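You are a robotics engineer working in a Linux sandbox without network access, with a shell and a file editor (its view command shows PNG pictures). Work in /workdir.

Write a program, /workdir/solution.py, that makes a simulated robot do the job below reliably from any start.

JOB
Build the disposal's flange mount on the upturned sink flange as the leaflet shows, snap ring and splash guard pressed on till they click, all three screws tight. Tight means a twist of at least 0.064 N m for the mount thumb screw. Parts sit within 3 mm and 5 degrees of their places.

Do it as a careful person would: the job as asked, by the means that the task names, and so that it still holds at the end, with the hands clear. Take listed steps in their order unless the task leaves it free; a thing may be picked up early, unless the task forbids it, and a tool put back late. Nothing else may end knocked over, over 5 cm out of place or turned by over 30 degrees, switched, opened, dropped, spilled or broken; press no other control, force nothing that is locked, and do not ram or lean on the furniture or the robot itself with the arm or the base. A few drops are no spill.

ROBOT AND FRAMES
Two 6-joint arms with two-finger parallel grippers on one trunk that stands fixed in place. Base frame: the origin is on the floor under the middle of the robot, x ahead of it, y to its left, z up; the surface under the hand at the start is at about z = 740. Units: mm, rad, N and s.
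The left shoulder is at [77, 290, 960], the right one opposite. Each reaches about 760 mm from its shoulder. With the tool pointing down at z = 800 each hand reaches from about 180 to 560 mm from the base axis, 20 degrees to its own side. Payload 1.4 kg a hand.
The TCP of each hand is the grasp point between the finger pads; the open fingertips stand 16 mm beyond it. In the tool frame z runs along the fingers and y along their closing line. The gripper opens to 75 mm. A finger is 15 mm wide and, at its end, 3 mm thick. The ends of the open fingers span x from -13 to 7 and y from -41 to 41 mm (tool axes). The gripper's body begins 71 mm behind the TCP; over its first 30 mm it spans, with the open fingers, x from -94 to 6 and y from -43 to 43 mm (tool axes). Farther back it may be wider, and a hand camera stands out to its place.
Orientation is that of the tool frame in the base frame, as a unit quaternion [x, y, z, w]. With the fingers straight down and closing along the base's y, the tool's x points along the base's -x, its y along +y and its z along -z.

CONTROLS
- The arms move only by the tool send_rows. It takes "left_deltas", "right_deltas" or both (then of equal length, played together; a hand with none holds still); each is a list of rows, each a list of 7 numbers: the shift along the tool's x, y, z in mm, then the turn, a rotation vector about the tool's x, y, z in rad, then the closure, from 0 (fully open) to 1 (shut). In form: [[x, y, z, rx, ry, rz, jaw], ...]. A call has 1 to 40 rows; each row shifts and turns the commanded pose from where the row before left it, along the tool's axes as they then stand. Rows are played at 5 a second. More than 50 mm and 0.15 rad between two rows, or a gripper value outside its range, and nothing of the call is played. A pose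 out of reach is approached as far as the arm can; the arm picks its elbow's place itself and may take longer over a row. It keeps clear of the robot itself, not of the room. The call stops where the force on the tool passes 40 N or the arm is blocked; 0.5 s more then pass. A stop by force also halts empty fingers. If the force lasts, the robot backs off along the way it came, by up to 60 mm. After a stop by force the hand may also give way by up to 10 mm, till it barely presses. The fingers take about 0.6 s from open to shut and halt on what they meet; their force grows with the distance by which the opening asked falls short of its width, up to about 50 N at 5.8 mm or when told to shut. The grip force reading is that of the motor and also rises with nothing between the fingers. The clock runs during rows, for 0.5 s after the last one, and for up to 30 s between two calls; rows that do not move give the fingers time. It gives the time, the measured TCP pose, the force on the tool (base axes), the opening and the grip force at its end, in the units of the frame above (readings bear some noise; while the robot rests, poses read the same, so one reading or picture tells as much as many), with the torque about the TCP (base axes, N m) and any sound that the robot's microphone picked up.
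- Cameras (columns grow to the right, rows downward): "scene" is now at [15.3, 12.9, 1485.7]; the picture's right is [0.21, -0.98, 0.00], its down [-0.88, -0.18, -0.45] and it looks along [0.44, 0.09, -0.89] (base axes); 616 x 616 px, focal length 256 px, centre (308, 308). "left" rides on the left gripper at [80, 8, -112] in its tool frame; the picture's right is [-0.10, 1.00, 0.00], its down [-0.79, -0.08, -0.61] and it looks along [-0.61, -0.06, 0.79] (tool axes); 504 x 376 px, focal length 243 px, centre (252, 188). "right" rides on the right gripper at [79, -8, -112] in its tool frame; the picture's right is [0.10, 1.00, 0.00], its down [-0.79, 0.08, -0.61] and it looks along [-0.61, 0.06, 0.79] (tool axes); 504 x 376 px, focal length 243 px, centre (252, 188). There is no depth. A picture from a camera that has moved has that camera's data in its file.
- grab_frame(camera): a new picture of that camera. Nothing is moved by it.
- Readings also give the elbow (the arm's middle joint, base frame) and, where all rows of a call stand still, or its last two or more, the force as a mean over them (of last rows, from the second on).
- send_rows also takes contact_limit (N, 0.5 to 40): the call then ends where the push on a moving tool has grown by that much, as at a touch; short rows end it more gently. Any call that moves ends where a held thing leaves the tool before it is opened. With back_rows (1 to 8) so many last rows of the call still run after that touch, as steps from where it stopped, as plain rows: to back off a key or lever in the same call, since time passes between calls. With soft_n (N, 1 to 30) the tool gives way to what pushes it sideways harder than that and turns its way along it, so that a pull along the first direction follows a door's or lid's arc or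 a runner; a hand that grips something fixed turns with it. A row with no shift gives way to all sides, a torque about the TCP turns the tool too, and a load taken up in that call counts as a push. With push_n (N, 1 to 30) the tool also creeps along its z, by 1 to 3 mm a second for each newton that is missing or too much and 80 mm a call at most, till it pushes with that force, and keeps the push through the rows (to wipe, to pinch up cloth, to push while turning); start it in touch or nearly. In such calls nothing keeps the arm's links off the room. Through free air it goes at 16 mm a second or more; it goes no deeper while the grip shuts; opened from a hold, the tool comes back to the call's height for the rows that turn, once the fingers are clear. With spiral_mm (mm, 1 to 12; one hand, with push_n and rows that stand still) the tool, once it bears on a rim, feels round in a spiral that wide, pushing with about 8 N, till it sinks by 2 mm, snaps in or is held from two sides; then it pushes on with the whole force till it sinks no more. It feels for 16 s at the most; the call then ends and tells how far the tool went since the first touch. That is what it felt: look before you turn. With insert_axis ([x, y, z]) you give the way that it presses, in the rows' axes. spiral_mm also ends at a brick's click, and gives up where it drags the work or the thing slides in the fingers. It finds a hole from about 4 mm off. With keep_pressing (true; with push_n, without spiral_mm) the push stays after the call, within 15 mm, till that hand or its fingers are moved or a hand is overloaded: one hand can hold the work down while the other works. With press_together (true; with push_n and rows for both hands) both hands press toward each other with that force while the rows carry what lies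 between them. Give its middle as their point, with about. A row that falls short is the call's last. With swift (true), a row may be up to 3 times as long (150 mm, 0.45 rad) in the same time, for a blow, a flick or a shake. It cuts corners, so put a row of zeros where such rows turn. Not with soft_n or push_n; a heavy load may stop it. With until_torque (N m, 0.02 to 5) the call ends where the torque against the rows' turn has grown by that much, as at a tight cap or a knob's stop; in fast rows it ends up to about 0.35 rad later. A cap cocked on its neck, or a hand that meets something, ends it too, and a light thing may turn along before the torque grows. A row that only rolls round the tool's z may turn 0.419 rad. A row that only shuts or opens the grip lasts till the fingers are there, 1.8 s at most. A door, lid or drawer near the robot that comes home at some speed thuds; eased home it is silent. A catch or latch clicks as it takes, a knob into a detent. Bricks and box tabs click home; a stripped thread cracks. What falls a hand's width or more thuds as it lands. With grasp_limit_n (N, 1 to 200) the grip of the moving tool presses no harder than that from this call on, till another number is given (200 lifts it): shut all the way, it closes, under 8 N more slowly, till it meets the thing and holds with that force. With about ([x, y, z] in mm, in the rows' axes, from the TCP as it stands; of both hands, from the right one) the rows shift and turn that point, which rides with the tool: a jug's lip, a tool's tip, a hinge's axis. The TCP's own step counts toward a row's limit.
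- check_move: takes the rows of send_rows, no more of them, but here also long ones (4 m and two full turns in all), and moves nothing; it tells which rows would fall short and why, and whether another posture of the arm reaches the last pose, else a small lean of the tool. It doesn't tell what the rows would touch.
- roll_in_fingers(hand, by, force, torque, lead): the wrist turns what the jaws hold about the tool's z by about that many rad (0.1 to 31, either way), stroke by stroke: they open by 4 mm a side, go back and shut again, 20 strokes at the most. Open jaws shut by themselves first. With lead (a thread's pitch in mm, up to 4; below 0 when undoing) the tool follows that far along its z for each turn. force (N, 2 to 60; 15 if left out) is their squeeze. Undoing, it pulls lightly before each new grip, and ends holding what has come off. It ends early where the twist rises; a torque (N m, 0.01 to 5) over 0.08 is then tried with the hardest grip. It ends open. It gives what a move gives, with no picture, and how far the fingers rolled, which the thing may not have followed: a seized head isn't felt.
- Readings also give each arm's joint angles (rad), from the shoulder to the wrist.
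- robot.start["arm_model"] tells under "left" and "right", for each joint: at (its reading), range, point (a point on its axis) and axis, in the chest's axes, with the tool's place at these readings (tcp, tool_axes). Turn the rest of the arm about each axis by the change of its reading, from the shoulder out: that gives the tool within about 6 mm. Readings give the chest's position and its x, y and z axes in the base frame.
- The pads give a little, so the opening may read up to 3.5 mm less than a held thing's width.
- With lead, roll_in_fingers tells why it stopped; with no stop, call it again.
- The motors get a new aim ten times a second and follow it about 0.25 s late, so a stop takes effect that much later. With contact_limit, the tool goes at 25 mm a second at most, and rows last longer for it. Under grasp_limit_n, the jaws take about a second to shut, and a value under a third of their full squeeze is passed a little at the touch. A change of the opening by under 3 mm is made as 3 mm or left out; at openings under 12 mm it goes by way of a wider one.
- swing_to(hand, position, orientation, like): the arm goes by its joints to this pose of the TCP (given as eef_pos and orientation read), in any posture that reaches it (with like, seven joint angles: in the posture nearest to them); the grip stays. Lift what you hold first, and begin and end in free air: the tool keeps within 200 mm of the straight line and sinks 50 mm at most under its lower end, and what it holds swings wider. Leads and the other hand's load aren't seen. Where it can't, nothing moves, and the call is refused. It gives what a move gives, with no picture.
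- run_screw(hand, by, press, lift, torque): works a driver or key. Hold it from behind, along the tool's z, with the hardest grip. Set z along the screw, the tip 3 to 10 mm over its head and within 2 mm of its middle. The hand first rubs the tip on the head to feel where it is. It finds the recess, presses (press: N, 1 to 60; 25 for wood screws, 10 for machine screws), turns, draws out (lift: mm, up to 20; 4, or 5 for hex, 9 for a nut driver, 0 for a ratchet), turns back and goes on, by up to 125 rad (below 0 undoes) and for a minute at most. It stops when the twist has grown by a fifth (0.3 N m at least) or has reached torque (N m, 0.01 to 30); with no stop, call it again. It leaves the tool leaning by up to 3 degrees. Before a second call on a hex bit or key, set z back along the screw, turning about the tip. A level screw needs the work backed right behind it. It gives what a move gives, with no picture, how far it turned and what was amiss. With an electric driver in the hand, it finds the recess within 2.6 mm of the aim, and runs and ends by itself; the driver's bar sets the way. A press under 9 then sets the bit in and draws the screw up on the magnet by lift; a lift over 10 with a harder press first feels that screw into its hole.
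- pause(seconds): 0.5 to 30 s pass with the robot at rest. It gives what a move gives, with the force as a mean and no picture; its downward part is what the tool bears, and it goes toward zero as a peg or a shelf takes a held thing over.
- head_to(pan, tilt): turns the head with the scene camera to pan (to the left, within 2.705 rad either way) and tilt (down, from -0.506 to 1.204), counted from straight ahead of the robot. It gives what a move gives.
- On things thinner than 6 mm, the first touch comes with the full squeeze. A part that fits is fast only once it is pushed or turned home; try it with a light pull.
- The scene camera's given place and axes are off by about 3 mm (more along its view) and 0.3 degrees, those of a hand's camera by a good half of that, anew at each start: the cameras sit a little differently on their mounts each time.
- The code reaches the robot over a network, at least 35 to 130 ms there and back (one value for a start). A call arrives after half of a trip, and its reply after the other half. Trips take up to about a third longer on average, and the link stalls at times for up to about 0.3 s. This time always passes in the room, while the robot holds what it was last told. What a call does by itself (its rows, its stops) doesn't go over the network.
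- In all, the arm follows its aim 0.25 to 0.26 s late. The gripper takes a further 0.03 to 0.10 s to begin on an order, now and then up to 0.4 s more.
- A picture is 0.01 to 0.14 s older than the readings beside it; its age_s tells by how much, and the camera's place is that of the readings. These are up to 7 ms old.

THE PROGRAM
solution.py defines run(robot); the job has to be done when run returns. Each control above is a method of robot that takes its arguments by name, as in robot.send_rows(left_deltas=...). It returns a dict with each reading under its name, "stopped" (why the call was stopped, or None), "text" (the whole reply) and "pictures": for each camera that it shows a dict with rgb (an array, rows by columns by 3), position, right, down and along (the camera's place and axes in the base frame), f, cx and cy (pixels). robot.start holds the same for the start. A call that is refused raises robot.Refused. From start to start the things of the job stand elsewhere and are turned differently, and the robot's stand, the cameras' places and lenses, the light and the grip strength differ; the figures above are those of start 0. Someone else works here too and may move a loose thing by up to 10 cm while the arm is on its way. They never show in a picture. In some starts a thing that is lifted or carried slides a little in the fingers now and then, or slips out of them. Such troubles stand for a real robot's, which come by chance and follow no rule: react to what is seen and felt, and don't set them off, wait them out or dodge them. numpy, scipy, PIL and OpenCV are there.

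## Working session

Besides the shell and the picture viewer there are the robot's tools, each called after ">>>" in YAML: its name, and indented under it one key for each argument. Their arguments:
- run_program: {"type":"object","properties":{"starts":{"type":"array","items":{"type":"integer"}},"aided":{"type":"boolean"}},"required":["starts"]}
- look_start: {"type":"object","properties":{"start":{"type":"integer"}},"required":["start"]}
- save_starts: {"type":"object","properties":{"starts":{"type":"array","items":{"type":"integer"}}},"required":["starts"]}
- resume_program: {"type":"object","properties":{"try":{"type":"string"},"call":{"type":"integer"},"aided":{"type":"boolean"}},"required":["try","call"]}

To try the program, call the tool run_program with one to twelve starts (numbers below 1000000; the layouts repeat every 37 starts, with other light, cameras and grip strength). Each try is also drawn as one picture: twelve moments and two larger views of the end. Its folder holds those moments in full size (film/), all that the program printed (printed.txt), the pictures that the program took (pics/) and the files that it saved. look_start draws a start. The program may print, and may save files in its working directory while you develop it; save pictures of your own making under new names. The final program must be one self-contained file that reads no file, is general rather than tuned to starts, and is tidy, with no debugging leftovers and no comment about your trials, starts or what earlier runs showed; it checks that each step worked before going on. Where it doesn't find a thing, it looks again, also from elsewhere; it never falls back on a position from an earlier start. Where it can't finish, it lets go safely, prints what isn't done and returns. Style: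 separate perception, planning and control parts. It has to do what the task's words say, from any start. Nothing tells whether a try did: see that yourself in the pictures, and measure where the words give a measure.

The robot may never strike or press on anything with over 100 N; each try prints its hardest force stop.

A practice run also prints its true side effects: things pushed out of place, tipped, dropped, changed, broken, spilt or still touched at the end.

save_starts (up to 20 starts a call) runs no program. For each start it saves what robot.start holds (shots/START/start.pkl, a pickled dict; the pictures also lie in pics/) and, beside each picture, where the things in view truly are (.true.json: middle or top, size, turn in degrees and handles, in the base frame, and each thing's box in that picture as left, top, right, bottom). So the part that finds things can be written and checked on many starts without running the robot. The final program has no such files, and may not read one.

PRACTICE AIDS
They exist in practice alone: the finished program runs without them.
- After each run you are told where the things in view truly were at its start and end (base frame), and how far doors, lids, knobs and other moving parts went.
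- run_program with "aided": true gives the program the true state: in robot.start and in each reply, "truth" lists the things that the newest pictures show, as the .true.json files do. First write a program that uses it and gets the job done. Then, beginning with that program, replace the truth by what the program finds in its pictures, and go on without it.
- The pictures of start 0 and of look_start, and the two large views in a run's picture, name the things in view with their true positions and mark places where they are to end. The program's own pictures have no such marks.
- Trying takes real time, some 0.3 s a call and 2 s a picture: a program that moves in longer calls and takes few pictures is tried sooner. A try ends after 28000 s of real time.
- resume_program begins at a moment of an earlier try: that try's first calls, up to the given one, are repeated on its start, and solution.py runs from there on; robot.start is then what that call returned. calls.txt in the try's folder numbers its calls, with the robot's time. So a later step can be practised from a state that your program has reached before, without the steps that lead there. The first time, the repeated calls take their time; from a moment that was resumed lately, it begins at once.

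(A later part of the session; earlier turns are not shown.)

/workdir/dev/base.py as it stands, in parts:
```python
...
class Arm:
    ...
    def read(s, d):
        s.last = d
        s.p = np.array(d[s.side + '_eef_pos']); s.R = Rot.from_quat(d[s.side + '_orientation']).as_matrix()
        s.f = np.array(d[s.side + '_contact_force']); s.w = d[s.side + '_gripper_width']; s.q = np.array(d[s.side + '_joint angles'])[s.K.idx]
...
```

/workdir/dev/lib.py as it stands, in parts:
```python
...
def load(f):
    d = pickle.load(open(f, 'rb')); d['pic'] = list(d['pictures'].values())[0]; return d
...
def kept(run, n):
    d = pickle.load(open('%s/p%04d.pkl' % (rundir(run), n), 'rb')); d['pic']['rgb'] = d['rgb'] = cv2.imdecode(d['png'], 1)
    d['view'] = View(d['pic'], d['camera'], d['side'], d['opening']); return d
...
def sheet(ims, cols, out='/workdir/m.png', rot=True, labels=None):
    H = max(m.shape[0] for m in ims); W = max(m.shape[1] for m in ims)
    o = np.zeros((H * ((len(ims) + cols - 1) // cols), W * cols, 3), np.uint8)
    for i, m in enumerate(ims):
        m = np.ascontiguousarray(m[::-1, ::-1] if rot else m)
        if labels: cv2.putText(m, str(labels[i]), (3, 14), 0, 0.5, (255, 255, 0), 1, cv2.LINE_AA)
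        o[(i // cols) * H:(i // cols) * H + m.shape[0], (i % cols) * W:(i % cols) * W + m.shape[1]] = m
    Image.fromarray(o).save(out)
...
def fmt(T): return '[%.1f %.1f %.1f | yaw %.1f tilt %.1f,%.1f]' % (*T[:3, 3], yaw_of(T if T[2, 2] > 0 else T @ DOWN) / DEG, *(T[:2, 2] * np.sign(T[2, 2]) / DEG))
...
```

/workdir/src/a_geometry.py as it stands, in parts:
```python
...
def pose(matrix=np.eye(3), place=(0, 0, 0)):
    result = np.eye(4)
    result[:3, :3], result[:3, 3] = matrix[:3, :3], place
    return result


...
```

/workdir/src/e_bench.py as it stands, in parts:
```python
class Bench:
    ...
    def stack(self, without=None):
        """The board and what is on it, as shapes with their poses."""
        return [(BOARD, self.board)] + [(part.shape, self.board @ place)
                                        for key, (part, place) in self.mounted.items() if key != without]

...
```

>>> run_program:
  starts: [0,1,5,7,13,24]
  aided: true

```text
start 0: the program ran to its end; ended at 382 s after 211 calls; force stops 0; side effects: none; picture: runs/037_start0/film.png
truly, at the start (base frame, mm): upturned sink flange middle [357.0, 88.0, 777.0], turned 88.0 degrees; fiber gasket middle [331.0, 405.0, 760.0], turned -179.0 degrees; backup ring middle [519.0, 377.0, 750.0], turned 134.0 degrees; mounting ring middle [458.0, -165.0, 752.0], turned -93.0 degrees; snap ring middle [252.0, -92.0, 759.0], turned -2.0 degrees; mount thumb screw middle [240.0, -270.0, 773.0], turned -93.0 degrees; mount thumb screw middle [290.0, -272.0, 773.0], turned -93.0 degrees; mount thumb screw middle [339.0, -275.0, 773.0], turned -93.0 degrees; splash guard middle [405.0, -276.0, 754.0], turned -93.0 degrees; mounting ring tray middle [368.0, -201.0, 751.0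], turned -93.0 degrees; backup ring tray middle [420.0, 359.0, 746.0], turned -99.0 degrees; flange mount leaflet middle [691.0, -159.0, 873.0], turned -94.0 degrees
truly, at the end (base frame, mm): upturned sink flange middle [357.0, 88.0, 777.0], turned 88.0 degrees; fiber gasket middle [331.0, 405.0, 760.0], turned -179.0 degrees; backup ring middle [519.0, 377.0, 750.0], turned 134.0 degrees; mounting ring middle [458.0, -165.0, 752.0], turned -93.0 degrees; snap ring middle [252.0, -92.0, 759.0], turned -2.0 degrees; mount thumb screw middle [240.0, -270.0, 773.0], turned -93.0 degrees; mount thumb screw middle [290.0, -272.0, 773.0], turned -93.0 degrees; mount thumb screw middle [339.0, -275.0, 773.0], turned -93.0 degrees; splash guard middle [405.0, -276.0, 754.0], turned -93.0 degrees; backup ring tray middle [420.0, 359.0, 746.0], turned -99.0 degrees; mounting ring tray middle [368.0, -201.0, 751.0], turned -93.0 degrees
Stopped: the right hand was stopped on its way. Not done: put on the fiber gasket; turn the fiber gasket; put on the backup ring; put on the mounting ring; put on the snap ring; turn the snap ring; press the snap ring home; put in screw 1; tighten screw 1; put in screw 2; tighten screw 2; put in screw 3; tighten screw 3; turn the mounting ring; put on the splash guard; press the splash guard home

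start 1: the program ran to its end; ended at 429 s after 252 calls; force stops 0; side effects: none; picture: runs/037_start1/film.png
truly, at the start (base frame, mm): upturned sink flange middle [487.0, 87.0, 777.0], turned -18.0 degrees; fiber gasket middle [428.0, 448.0, 760.0], turned 65.0 degrees; backup ring middle [593.0, 361.0, 750.0], turned -93.0 degrees; mounting ring middle [619.0, -180.0, 752.0], turned -85.0 degrees; snap ring middle [381.0, -192.0, 759.0], turned 139.0 degrees; mount thumb screw middle [415.0, -312.0, 773.0], turned -85.0 degrees; mount thumb screw middle [465.0, -308.0, 773.0], turned -85.0 degrees; mount thumb screw middle [515.0, -304.0, 773.0], turned -85.0 degrees; splash guard middle [579.0, -297.0, 754.0], turned -85.0 degrees; mounting ring tray middle [534.0, -227.0, 751.0], turned -85.0 degrees; backup ring tray middle [518.0, 365.0, 746.0], turned -93.0 degrees
truly, at the end (base frame, mm): upturned sink flange middle [460.0, 92.0, 777.0], turned -17.0 degrees; fiber gasket middle [428.0, 448.0, 760.0], turned 65.0 degrees; backup ring middle [593.0, 361.0, 750.0], turned -93.0 degrees; mounting ring middle [619.0, -180.0, 752.0], turned -85.0 degrees; snap ring middle [381.0, -192.0, 759.0], turned 139.0 degrees; mount thumb screw middle [415.0, -312.0, 773.0], turned -85.0 degrees; mount thumb screw middle [465.0, -308.0, 773.0], turned -85.0 degrees; mount thumb screw middle [515.0, -304.0, 773.0], turned -85.0 degrees; splash guard middle [579.0, -297.0, 754.0], turned -85.0 degrees; backup ring tray middle [518.0, 365.0, 746.0], turned -93.0 degrees; mounting ring tray middle [534.0, -227.0, 751.0], turned -85.0 degrees
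Stopped: the right hand was stopped on its way. Not done: put on the fiber gasket; turn the fiber gasket; put on the backup ring; put on the mounting ring; put on the snap ring; turn the snap ring; press the snap ring home; put in screw 1; tighten screw 1; put in screw 2; tighten screw 2; put in screw 3; tighten screw 3; turn the mounting ring; put on the splash guard; press the splash guard home

start 5: the program ran to its end; ended at 437 s after 255 calls; force stops 0; side effects: none; picture: runs/037_start5/film.png
truly, at the start (base frame, mm): upturned sink flange middle [489.0, -24.0, 777.0], turned -83.0 degrees; fiber gasket middle [387.0, 193.0, 759.0], turned -73.0 degrees; backup ring middle [585.0, 311.0, 750.0], turned 108.0 degrees; mounting ring middle [578.0, -277.0, 752.0], turned -95.0 degrees; snap ring middle [332.0, -276.0, 759.0], turned 143.0 degrees; mount thumb screw middle [356.0, -373.0, 773.0], turned -95.0 degrees; mount thumb screw middle [405.0, -377.0, 773.0], turned -95.0 degrees; mount thumb screw middle [455.0, -381.0, 773.0], turned -95.0 degrees; splash guard middle [520.0, -385.0, 754.0], turned -95.0 degrees; mounting ring tray middle [487.0, -309.0, 751.0], turned -95.0 degrees; backup ring tray middle [528.0, 267.0, 746.0], turned -85.0 degrees
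truly, at the end (base frame, mm): upturned sink flange middle [412.0, -51.0, 777.0], turned -81.0 degrees; fiber gasket middle [387.0, 193.0, 759.0], turned -73.0 degrees; backup ring middle [585.0, 311.0, 750.0], turned 108.0 degrees; mounting ring middle [578.0, -277.0, 752.0], turned -95.0 degrees; snap ring middle [332.0, -276.0, 759.0], turned 143.0 degrees; mount thumb screw middle [356.0, -373.0, 773.0], turned -95.0 degrees; mount thumb screw middle [405.0, -377.0, 773.0], turned -95.0 degrees; mount thumb screw middle [455.0, -381.0, 773.0], turned -95.0 degrees; splash guard middle [520.0, -385.0, 754.0], turned -95.0 degrees; mounting ring tray middle [487.0, -309.0, 751.0], turned -95.0 degrees; backup ring tray middle [528.0, 267.0, 746.0], turned -85.0 degrees
Stopped: the fiber gasket was not found. Not done: put on the fiber gasket; turn the fiber gasket; put on the backup ring; put on the mounting ring; put on the snap ring; turn the snap ring; press the snap ring home; put in screw 1; tighten screw 1; put in screw 2; tighten screw 2; put in screw 3; tighten screw 3; turn the mounting ring; put on the splash guard; press the splash guard home

start 7: the program ran to its end; ended at 398 s after 219 calls; force stops 0; side effects: none; picture: runs/037_start7/film.png
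truly, at the start (base frame, mm): upturned sink flange middle [368.0, 29.0, 777.0], turned -78.0 degrees; fiber gasket middle [227.0, 335.0, 760.0], turned 81.0 degrees; backup ring middle [439.0, 296.0, 750.0], turned -92.0 degrees; mounting ring middle [462.0, -207.0, 752.0], turned -89.0 degrees; snap ring middle [329.0, -178.0, 756.0], turned 177.0 degrees; mount thumb screw middle [252.0, -327.0, 773.0], turned -89.0 degrees; mount thumb screw middle [302.0, -326.0, 773.0], turned -89.0 degrees; mount thumb screw middle [352.0, -324.0, 773.0], turned -89.0 degrees; splash guard middle [416.0, -321.0, 754.0], turned -89.0 degrees; backup ring tray middle [364.0, 298.0, 746.0], turned -92.0 degrees; mounting ring tray middle [375.0, -249.0, 751.0], turned -89.0 degrees
truly, at the end (base frame, mm): upturned sink flange middle [368.0, 29.0, 777.0], turned -78.0 degrees; fiber gasket middle [227.0, 335.0, 760.0], turned 81.0 degrees; backup ring middle [439.0, 296.0, 750.0], turned -92.0 degrees; mounting ring middle [462.0, -207.0, 752.0], turned -89.0 degrees; snap ring middle [329.0, -178.0, 756.0], turned 177.0 degrees; mount thumb screw middle [252.0, -327.0, 773.0], turned -89.0 degrees; mount thumb screw middle [302.0, -326.0, 773.0], turned -89.0 degrees; mount thumb screw middle [352.0, -324.0, 773.0], turned -89.0 degrees; splash guard middle [416.0, -321.0, 754.0], turned -89.0 degrees; backup ring tray middle [364.0, 298.0, 746.0], turned -92.0 degrees; mounting ring tray middle [375.0, -249.0, 751.0], turned -89.0 degrees
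Stopped: the fiber gasket was not found. Not done: put on the fiber gasket; turn the fiber gasket; put on the backup ring; put on the mounting ring; put on the snap ring; turn the snap ring; press the snap ring home; put in screw 1; tighten screw 1; put in screw 2; tighten screw 2; put in screw 3; tighten screw 3; turn the mounting ring; put on the splash guard; press the splash guard home

start 13: the program ran to its end; ended at 386 s after 224 calls; force stops 0; side effects: none; picture: runs/037_start13/film.png
truly, at the start (base frame, mm): upturned sink flange middle [526.0, 33.0, 777.0], turned -86.0 degrees; fiber gasket middle [413.0, 302.0, 760.0], turned -79.0 degrees; backup ring middle [613.0, 328.0, 750.0], turned -134.0 degrees; mounting ring middle [629.0, -228.0, 752.0], turned -93.0 degrees; snap ring middle [497.0, -171.0, 759.0], turned 153.0 degrees; mount thumb screw middle [411.0, -333.0, 773.0], turned -93.0 degrees; mount thumb screw middle [461.0, -336.0, 773.0], turned -93.0 degrees; mount thumb screw middle [511.0, -338.0, 773.0], turned -93.0 degrees; splash guard middle [576.0, -339.0, 754.0], turned -93.0 degrees; mounting ring tray middle [539.0, -264.0, 751.0], turned -93.0 degrees
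truly, at the end (base frame, mm): upturned sink flange middle [462.0, 51.0, 777.0], turned -96.0 degrees; fiber gasket middle [413.0, 302.0, 760.0], turned -79.0 degrees; backup ring middle [613.0, 328.0, 750.0], turned -134.0 degrees; mounting ring middle [629.0, -228.0, 752.0], turned -93.0 degrees; snap ring middle [497.0, -171.0, 759.0], turned 153.0 degrees; mount thumb screw middle [411.0, -333.0, 773.0], turned -93.0 degrees; mount thumb screw middle [461.0, -336.0, 773.0], turned -93.0 degrees; mount thumb screw middle [511.0, -338.0, 773.0], turned -93.0 degrees; splash guard middle [576.0, -339.0, 754.0], turned -93.0 degrees; backup ring tray middle [530.0, 312.0, 746.0], turned -93.0 degrees; mounting ring tray middle [539.0, -264.0, 751.0], turned -93.0 degrees
Stopped: the fiber gasket was not found. Not done: put on the fiber gasket; turn the fiber gasket; put on the backup ring; put on the mounting ring; put on the snap ring; turn the snap ring; press the snap ring home; put in screw 1; tighten screw 1; put in screw 2; tighten screw 2; put in screw 3; tighten screw 3; turn the mounting ring; put on the splash guard; press the splash guard home

start 24: the program ran to its end; ended at 374 s after 203 calls; force stops 0; side effects: none; picture: runs/037_start24/film.png
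truly, at the start (base frame, mm): upturned sink flange middle [445.0, 88.0, 777.0], turned -92.0 degrees; fiber gasket middle [388.0, 319.0, 758.0], turned -144.0 degrees; backup ring middle [600.0, 371.0, 750.0], turned 177.0 degrees; mounting ring middle [600.0, -173.0, 752.0], turned -87.0 degrees; snap ring middle [457.0, -135.0, 759.0], turned -23.0 degrees; mount thumb screw middle [394.0, -300.0, 773.0], turned -87.0 degrees; mount thumb screw middle [443.0, -297.0, 773.0], turned -87.0 degrees; mount thumb screw middle [493.0, -294.0, 773.0], turned -87.0 degrees; splash guard middle [558.0, -289.0, 754.0], turned -87.0 degrees; mounting ring tray middle [514.0, -218.0, 751.0], turned -87.0 degrees; backup ring tray middle [520.0, 360.0, 746.0], turned -97.0 degrees
truly, at the end (base frame, mm): upturned sink flange middle [445.0, 88.0, 777.0], turned -92.0 degrees; fiber gasket middle [388.0, 319.0, 758.0], turned -144.0 degrees; backup ring middle [600.0, 371.0, 750.0], turned 177.0 degrees; mounting ring middle [600.0, -173.0, 752.0], turned -87.0 degrees; snap ring middle [457.0, -135.0, 759.0], turned -23.0 degrees; mount thumb screw middle [394.0, -300.0, 773.0], turned -87.0 degrees; mount thumb screw middle [443.0, -297.0, 773.0], turned -87.0 degrees; mount thumb screw middle [493.0, -294.0, 773.0], turned -87.0 degrees; splash guard middle [558.0, -289.0, 754.0], turned -87.0 degrees; backup ring tray middle [520.0, 360.0, 746.0], turned -97.0 degrees; mounting ring tray middle [514.0, -218.0, 751.0], turned -87.0 degrees
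Stopped: the right hand was stopped on its way. Not done: put on the fiber gasket; turn the fiber gasket; put on the backup ring; put on the mounting ring; put on the snap ring; turn the snap ring; press the snap ring home; put in screw 1; tighten screw 1; put in screw 2; tighten screw 2; put in screw 3; tighten screw 3; turn the mounting ring; put on the splash guard; press the splash guard home
```

```bash
cd /workdir; for r in 0 1 7; do echo == $r; sed -n '/put on the fiber/,$p' runs/037_start$r/out.txt | cut -c1-260 | head -50; done
```

```text
== 0
  44 CHECKPOINT put on the fiber gasket t=88
  44    pull [0. 0. 0.]
  47       found fiber gasket sup 0.77 merit 0.77 [353.9 405.0 759.0 | yaw 0.0 tilt -0.1,0.0] TRUE (339 405 752 y-179 t0)
  49       found fiber gasket sup 0.85 merit 0.75 [357.0 402.7 756.8 | yaw 0.0 tilt 0.5,0.6] TRUE (339 405 752 y-179 t0)
  61       found fiber gasket sup 0.71 merit 0.71 [353.1 399.2 758.1 | yaw 0.0 tilt -0.3,-0.8] TRUE (339 405 752 y-179 t0)
  63       found fiber gasket sup 0.77 merit 0.77 [355.7 399.8 754.6 | yaw 0.0 tilt -0.4,-0.6] TRUE (339 405 752 y-179 t0)
  75       found fiber gasket sup 0.74 merit 0.74 [356.0 408.7 757.2 | yaw 0.0 tilt -0.6,0.4] TRUE (339 405 752 y-179 t0)
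  77       found fiber gasket sup 0.82 merit 0.82 [358.6 409.0 756.7 | yaw 0.0 tilt -0.1,-0.7] TRUE (339 405 752 y-179 t0)
  83    [t=161 send_rows {}] ['the right forearm leant on something, up to 15 N', 'stopped in row 6 (right hand): the arm was blocked; the commanded pose is now the measured one']
  84 TROUBLE the right hand was stopped on its way travel
  87       board sup 0.87 merit 0.87 [377.1 86.3 740.1 | yaw 87.9 tilt 0.0,0.1] TRUE (357 88 740 y88 t0)
  87    pull [0. 0. 0.]
  89       found fiber gasket sup 0.75 merit 0.75 [353.7 404.0 758.6 | yaw 0.0 tilt 0.0,0.1] TRUE (339 405 752 y-179 t0)
  91       found fiber gasket sup 0.86 merit 0.76 [356.7 403.4 756.6 | yaw 0.0 tilt 0.5,0.2] TRUE (339 405 752 y-179 t0)
 103       found fiber gasket sup 0.70 merit 0.70 [352.9 400.1 757.8 | yaw 0.0 tilt -0.4,-0.9] TRUE (339 405 752 y-179 t0)
 105       found fiber gasket sup 0.78 merit 0.78 [355.2 400.6 755.2 | yaw -0.0 tilt -0.4,-0.6] TRUE (339 405 752 y-179 t0)
 117       found fiber gasket sup 0.74 merit 0.74 [356.0 409.1 757.6 | yaw -0.0 tilt -0.5,0.1] TRUE (339 405 752 y-179 t0)
 119       found fiber gasket sup 0.83 merit 0.83 [358.2 409.3 756.4 | yaw 0.0 tilt -0.2,-0.5] TRUE (339 405 752 y-179 t0)
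 125    [t=234 send_rows {}] ['the right forearm leant on something, up to 15 N', 'stopped in row 6 (right hand): the arm was blocked; the commanded pose is now the measured one']
 126    [t=234 swing_to {}] ['the right forearm leant on something, up to 5 N']
 126 TROUBLE the right hand was stopped on its way travel
 127    [t=237 send_rows {}] ['the right forearm leant on something, up to 5 N']
 129       board sup 0.86 merit 0.86 [377.0 86.4 740.0 | yaw 88.0 tilt 0.0,0.1] TRUE (357 88 740 y88 t0)
 129    pull [0. 0. 0.]
 131       found fiber gasket sup 0.77 merit 0.77 [353.8 404.2 759.5 | yaw 0.0 tilt 0.1,-0.1] TRUE (339 405 752 y-179 t0)
 133       found fiber gasket sup 0.85 merit 0.76 [357.2 403.8 756.8 | yaw 0.0 tilt 0.5,0.2] TRUE (339 405 752 y-179 t0)
 145       found fiber gasket sup 0.71 merit 0.71 [353.5 400.2 757.6 | yaw 0.0 tilt -0.3,-0.9] TRUE (339 405 752 y-179 t0)
 147       found fiber gasket sup 0.78 merit 0.78 [356.1 399.5 756.0 | yaw -0.0 tilt -0.4,-0.4] TRUE (339 405 752 y-179 t0)
 159       found fiber gasket sup 0.74 merit 0.74 [355.8 408.6 758.0 | yaw 0.0 tilt -0.4,0.4] TRUE (339 405 752 y-179 t0)
 161       found fiber gasket sup 0.81 merit 0.81 [358.5 409.7 756.3 | yaw 0.0 tilt 0.1,-0.6] TRUE (339 405 752 y-179 t0)
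 167    [t=305 send_rows {}] ['the right forearm leant on something, up to 12 N', 'stopped in row 6 (right hand): the arm was blocked; the commanded pose is now the measured one']
 168 TROUBLE the right hand was stopped on its way travel
 171       board sup 0.85 merit 0.85 [376.7 86.2 739.4 | yaw 88.0 tilt 0.1,0.2] TRUE (357 88 740 y88 t0)
 171    pull [0. 0. 0.]
 173       found fiber gasket sup 0.76 merit 0.76 [353.9 404.4 758.2 | yaw 0.0 tilt 0.1,-0.1] TRUE (339 405 752 y-179 t0)
 175       found fiber gasket sup 0.86 merit 0.77 [356.1 403.7 757.1 | yaw -0.0 tilt -0.2,0.9] TRUE (339 405 752 y-179 t0)
 187       found fiber gasket sup 0.71 merit 0.71 [353.0 400.2 758.7 | yaw 0.0 tilt -0.3,-0.8] TRUE (339 405 752 y-179 t0)
 189       found fiber gasket sup 0.78 merit 0.78 [355.8 401.6 754.3 | yaw 0.0 tilt -0.3,-0.8] TRUE (339 405 752 y-179 t0)
 201       found fiber gasket sup 0.74 merit 0.74 [355.4 409.0 758.1 | yaw 0.0 tilt -0.1,0.3] TRUE (339 405 752 y-179 t0)
 203       found fiber gasket sup 0.82 merit 0.82 [358.6 409.3 756.5 | yaw 0.0 tilt -0.1,-0.7] TRUE (339 405 752 y-179 t0)
 209    [t=378 send_rows {}] ['the right forearm leant on something, up to 22 N', 'stopped in row 6 (right hand): the arm was blocked; the commanded pose is now the measured one']
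 210 TROUBLE the right hand was stopped on its way travel
 211 END t=382
== 1
  44 CHECKPOINT put on the fiber gasket t=89
  44    pull [-28.19  10.26  -0.  ]
  49       board sup 0.89 merit 0.86 [490.9 79.0 740.8 | yaw -18.5 tilt -0.2,-0.0] TRUE (487 87 740 y-18 t0)
  51    neck 4.8
  61    pulled [-25.67   8.86   0.43]
  65       board sup 0.90 merit 0.89 [470.5 88.7 740.7 | yaw -16.8 tilt -0.1,0.1] TRUE (466 97 740 y-16 t0)
  72       found fiber gasket sup 0.82 merit 0.82 [430.2 431.4 756.2 | yaw 0.0 tilt 0.0,1.1] TRUE (425 441 752 y65 t1)
  74       found fiber gasket sup 0.87 merit 0.87 [431.7 431.1 755.0 | yaw 0.0 tilt 0.3,0.9] TRUE (425 441 752 y65 t1)
  86       found fiber gasket sup 0.85 merit 0.80 [433.1 432.9 753.2 | yaw -0.0 tilt -0.2,0.6] TRUE (425 441 752 y65 t1)
  88       found fiber gasket sup 0.88 merit 0.88 [431.9 427.1 756.0 | yaw 0.0 tilt -0.1,1.2] TRUE (425 441 752 y65 t1)
  90       found fiber gasket sup 0.89 merit 0.89 [432.6 428.7 754.0 | yaw 0.0 tilt 0.2,1.1] TRUE (425 441 752 y65 t1)
 100       found fiber gasket sup 0.84 merit 0.84 [430.3 434.2 753.4 | yaw -0.0 tilt -0.2,0.6] TRUE (425 441 752 y65 t1)
 102       found fiber gasket sup 0.89 merit 0.89 [431.4 435.5 753.7 | yaw 0.0 tilt -0.1,0.6] TRUE (425 441 752 y65 t1)
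 104       found fiber gasket sup 0.96 merit 0.76 [431.6 434.1 754.1 | yaw -0.0 tilt -0.2,1.0] TRUE (425 441 752 y65 t1)
 106    [t=189 send_rows {}] ['the right forearm leant on something, up to 44 N', 'hardest press of base, trunk or arm so far: 44 N', 'stopped in row 13 (right hand): the arm was blocked (forearm on something outside); the commanded pose is now the measured on
 107    [t=190 swing_to {}] ['the right forearm leant on something, up to 6 N', 'hardest press of base, trunk or arm so far: 44 N']
 107 TROUBLE the right hand was stopped on its way travel
 108    [t=193 send_rows {}] ['hardest press of base, trunk or arm so far: 44 N']
 109    [t=195 send_rows {}] ['hardest press of base, trunk or arm so far: 44 N']
 110       board sup 0.91 merit 0.91 [471.8 88.2 739.4 | yaw -16.9 tilt 0.0,0.0] TRUE (466 97 740 y-16 t0)
 110    pull [-12.99  -7.5   -0.  ]
 111    [t=197 send_rows {}] ['hardest press of base, trunk or arm so far: 44 N']
 112    [t=199 send_rows {}] ['hardest press of base, trunk or arm so far: 44 N']
 113    [t=201 send_rows {}] ['hardest press of base, trunk or arm so far: 44 N']
 114       board sup 0.91 merit 0.87 [470.2 87.4 740.7 | yaw -16.8 tilt -0.1,0.2] TRUE (466 97 740 y-16 t0)
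 115    [t=202 send_rows {}] ['hardest press of base, trunk or arm so far: 44 N']
 116    [t=204 send_rows {}] ['hardest press of base, trunk or arm so far: 44 N']
 116    neck 4.2
 117    [t=204 send_rows {}] ['hardest press of base, trunk or arm so far: 44 N']
 118    [t=205 send_rows {}] ['hardest press of base, trunk or arm so far: 44 N']
 119    [t=206 send_rows {}] ['hardest press of base, trunk or arm so far: 44 N']
 120    [t=207 send_rows {}] ['hardest press of base, trunk or arm so far: 44 N']
 121    [t=208 send_rows {}] ['hardest press of base, trunk or arm so far: 44 N']
 122    [t=209 send_rows {}] ['hardest press of base, trunk or arm so far: 44 N']
 123    [t=210 send_rows {}] ['hardest press of base, trunk or arm so far: 44 N']
 124    [t=211 send_rows {}] ['hardest press of base, trunk or arm so far: 44 N']
 125    [t=212 send_rows {}] ['hardest press of base, trunk or arm so far: 44 N']
 125    pulled [-11.71  -5.67   1.3 ]
 126    [t=213 send_rows {}] ['hardest press of base, trunk or arm so far: 44 N']
 127    [t=214 send_rows {}] ['hardest press of base, trunk or arm so far: 44 N']
 128    [t=216 send_rows {}] ['hardest press of base, trunk or arm so far: 44 N']
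 129       board sup 0.92 merit 0.90 [464.4 82.9 740.4 | yaw -17.6 tilt -0.1,0.3] TRUE (460 92 740 y-17 t0)
 130    [t=217 send_rows {}] ['hardest press of base, trunk or arm so far: 44 N']
 131    [t=218 send_rows {}] ['hardest press of base, trunk or arm so far: 44 N']
 132    [t=219 send_rows {}] ['hardest press of base, trunk or arm so far: 44 N']
 133    [t=220 send_rows {}] ['hardest press of base, trunk or arm so far: 44 N']
 134    [t=221 send_rows {}] ['hardest press of base, trunk or arm so far: 44 N']
 135    [t=224 send_rows {}] ['hardest press of base, trunk or arm so far: 44 N']
 136       found fiber gasket sup 0.82 merit 0.82 [430.8 432.1 754.7 | yaw 0.0 tilt -0.2,1.0] TRUE (425 441 752 y65 t1)
 137    [t=227 send_rows {}] ['hardest press of base, trunk or arm so far: 44 N']
== 7
  44 CHECKPOINT put on the fiber gasket t=90
  44    pull [0. 0. 0.]
  47       found fiber gasket sup 0.87 merit 0.82 [226.1 328.8 757.1 | yaw -0.0 tilt -1.3,1.0] TRUE (226 327 752 y81 t1)
  61       found fiber gasket sup 0.89 merit 0.89 [227.3 328.1 752.6 | yaw -0.0 tilt -1.4,-0.7] TRUE (226 327 752 y81 t1)
  63       found fiber gasket sup 0.91 merit 0.76 [227.4 329.0 752.3 | yaw -0.0 tilt -1.2,-0.5] TRUE (226 327 752 y81 t1)
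  75       found fiber gasket sup 0.87 merit 0.87 [226.8 332.3 757.6 | yaw -0.0 tilt -1.1,-0.8] TRUE (226 327 752 y81 t1)
  77       found fiber gasket sup 0.88 merit 0.77 [228.3 332.0 756.6 | yaw 0.0 tilt -1.6,-0.1] TRUE (226 327 752 y81 t1)
  86 TROUBLE the fiber gasket was not found fetch
  89       board sup 0.90 merit 0.90 [371.8 29.1 738.3 | yaw -77.3 tilt -0.2,0.1] TRUE (368 29 740 y-78 t0)
  89    pull [0. 0. 0.]
  91       found fiber gasket sup 0.87 merit 0.82 [225.9 327.8 756.6 | yaw -0.0 tilt -1.6,0.9] TRUE (226 327 752 y81 t1)
 105       found fiber gasket sup 0.88 merit 0.88 [227.3 328.8 751.9 | yaw 0.0 tilt -1.2,-0.9] TRUE (226 327 752 y81 t1)
 107       found fiber gasket sup 0.92 merit 0.76 [227.4 327.7 752.9 | yaw 0.0 tilt -1.1,-0.2] TRUE (226 327 752 y81 t1)
 119       found fiber gasket sup 0.88 merit 0.88 [226.4 332.3 758.1 | yaw -0.0 tilt -1.2,-0.8] TRUE (226 327 752 y81 t1)
 121       found fiber gasket sup 0.87 merit 0.77 [229.0 332.1 755.9 | yaw -0.0 tilt -2.1,0.1] TRUE (226 327 752 y81 t1)
 130 TROUBLE the fiber gasket was not found fetch
 133       board sup 0.90 merit 0.90 [371.6 29.2 738.3 | yaw -77.3 tilt -0.2,0.1] TRUE (368 29 740 y-78 t0)
 133    pull [0. 0. 0.]
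 135       found fiber gasket sup 0.85 merit 0.81 [225.8 328.0 756.6 | yaw -0.0 tilt -1.9,0.8] TRUE (226 327 752 y81 t1)
 149       found fiber gasket sup 0.88 merit 0.88 [227.0 328.6 752.5 | yaw -0.0 tilt -1.1,-0.8] TRUE (226 327 752 y81 t1)
 151       found fiber gasket sup 0.91 merit 0.76 [227.9 328.4 751.9 | yaw 0.0 tilt -1.2,-0.4] TRUE (226 327 752 y81 t1)
 163       found fiber gasket sup 0.88 merit 0.88 [226.7 332.0 757.8 | yaw -0.0 tilt -1.2,-0.7] TRUE (226 327 752 y81 t1)
 165       found fiber gasket sup 0.88 merit 0.78 [228.2 332.0 756.0 | yaw 0.0 tilt -1.8,0.1] TRUE (226 327 752 y81 t1)
 174 TROUBLE the fiber gasket was not found fetch
 177       board sup 0.90 merit 0.90 [372.0 29.4 738.4 | yaw -77.3 tilt -0.2,0.2] TRUE (368 29 740 y-78 t0)
 177    pull [0. 0. 0.]
 179       found fiber gasket sup 0.86 merit 0.82 [226.1 327.3 756.9 | yaw -0.0 tilt -1.4,1.2] TRUE (226 327 752 y81 t1)
 193       found fiber gasket sup 0.88 merit 0.88 [227.2 328.7 752.1 | yaw -0.0 tilt -1.4,-0.7] TRUE (226 327 752 y81 t1)
 195       found fiber gasket sup 0.92 merit 0.76 [227.3 327.3 752.0 | yaw 0.0 tilt -1.1,-0.2] TRUE (226 327 752 y81 t1)
 207       found fiber gasket sup 0.88 merit 0.88 [226.7 332.1 757.9 | yaw -0.0 tilt -1.1,-0.7] TRUE (226 327 752 y81 t1)
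 209       found fiber gasket sup 0.88 merit 0.78 [228.3 332.4 756.1 | yaw -0.0 tilt -1.8,-0.1] TRUE (226 327 752 y81 t1)
 218 TROUBLE the fiber gasket was not found fetch
 219 END t=398
```

```bash
cd /workdir; python3 dev/vm.py 3 r 037_start1 100:110 037_start0 75:87; python3 - <<'EOF'
exec(open('/workdir/dev/lib.py').read())
for n in (79,81,82,83,84,85):
    try: d=kept('037_start0',n); print(n,d['side'],fmt(d['tool']),d['joints'])
    except Exception as e: pass
EOF
sed -n 78,86p runs/037_start0/calls.txt
```

```text
79 left [491.3 481.8 953.8 | yaw -40.3 tilt -15.0,12.8] [-0.43  0.76  0.88  1.42  1.25 -1.13]
82 right [257.0 -444.9 981.0 | yaw 40.0 tilt -4.0,-3.2] [-0.55 -0.2   1.98  1.29  1.54 -1.22]
78 151.3 s send_rows
79 151.3 s grab_frame
80 155.2 s send_rows
81 158.4 s send_rows
82 158.4 s grab_frame
83 161.1 s send_rows
84 161.8 s swing_to
85 164.8 s send_rows
86 167.4 s send_rows
```

View /workdir/runs/037_start0/film.png

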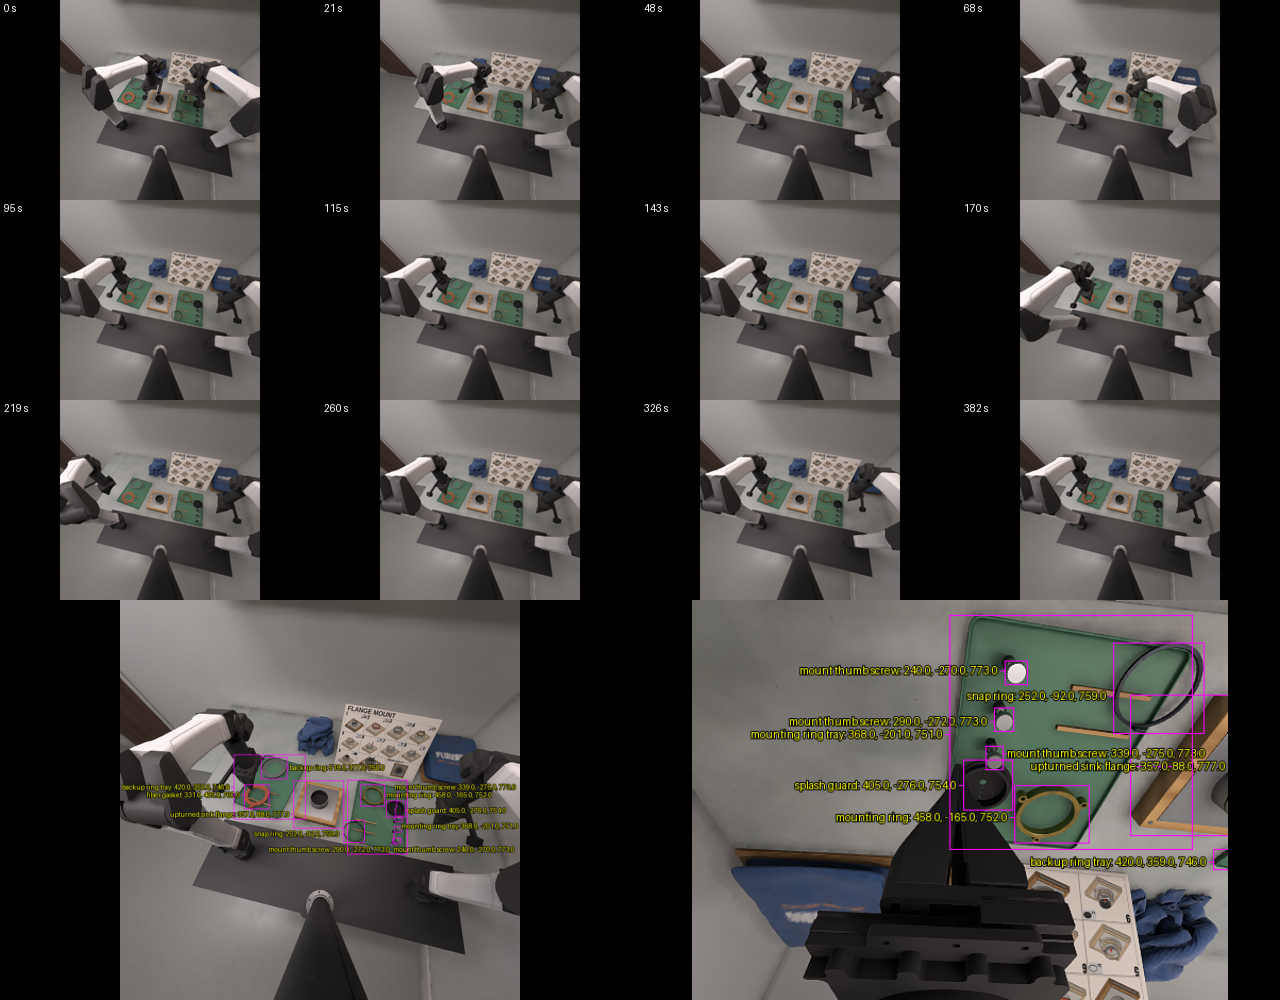

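```bash
cd /workdir; cat > dev/t9.py <<'EOF'
exec(open('/workdir/dev/lib.py').read())
ims=[];L=[]
for s in map(int,sys.argv[1:]):
    d=pickle.load(open(f'shots/{s}/start.pkl','rb')); p=d['pictures']['scene']
    C=pose(np.c_[p['right'],p['down'],p['along']],p['position'])
    xs,ys=np.meshgrid(np.arange(1100,0,-3.),np.arange(900,-900,-3.),indexing='ij')
    loc=(np.stack([xs,ys,0*xs+740],-1)-C[:3,3])@C[:3,:3]; px=(loc[...,:2]/loc[...,2:]*p['f']+[p['cx'],p['cy']]-.5).astype(np.float32)
    im=cv2.remap(p['rgb'],px,None,cv2.INTER_CUBIC)
    for y in (-700,-600,-500,500,600,700): im[::4,int((900-y)/3)]=(255,255,0)
    ims.append(im);L.append(s)
sheet(ims,3,rot=False,labels=L)
EOF
python3 dev/t9.py 0 1 5 7 13 24 31 18 2 3 4 6
```

```text
(no output)
```

View /workdir/m.png

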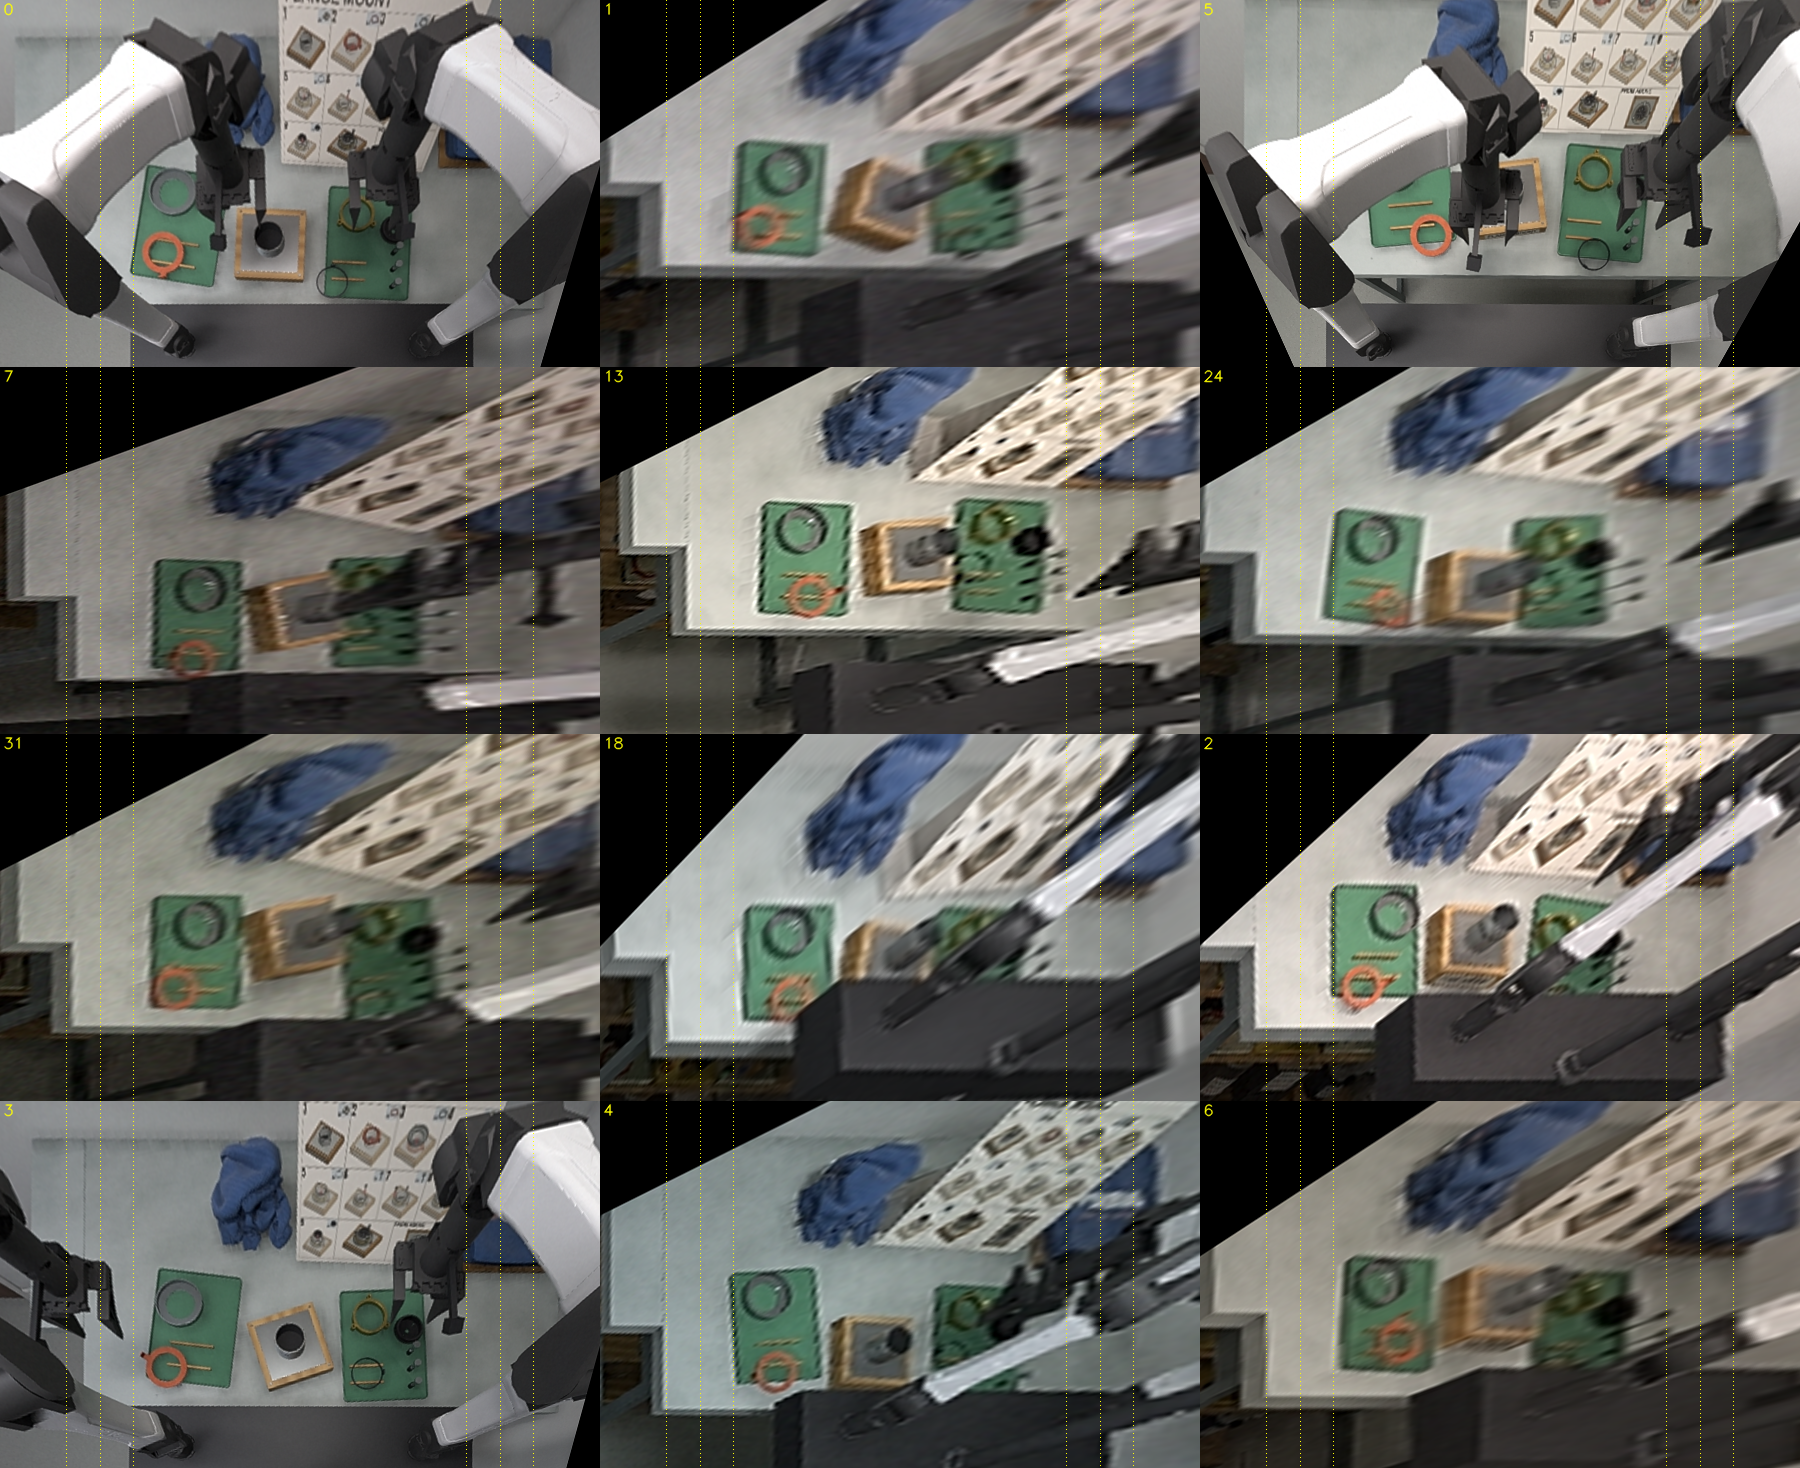

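```bash
cd /workdir; python3 - <<'EOF'
exec(open('/workdir/dev/lib.py').read())
ims=[]
for s in (0,1,24,13,18,4):
    d=pickle.load(open(f'shots/{s}/start.pkl','rb')); p=d['pictures']['scene']; ims.append(p['rgb']); print(s,p['position'],p['along'],p['rgb'].shape)
sheet(ims,3,rot=False,labels=(0,1,24,13,18,4))
EOF
```

```text
0 [  15.3   12.9 1485.7] [ 0.44  0.09 -0.89] (616, 616, 3)
1 [-746.6 2890.9 1708.4] [-0.08 -0.97 -0.24] (616, 616, 3)
24 [-592.9 2923.2 1722.8] [-0.13 -0.96 -0.24] (616, 616, 3)
13 [-418.  2412.1 1948.8] [-0.28 -0.87 -0.4 ] (616, 616, 3)
18 [-1388.2  2388.   1772.1] [ 0.08 -0.95 -0.29] (616, 616, 3)
4 [-697.5 2301.9 2271.5] [-0.22 -0.8  -0.55] (616, 616, 3)
```

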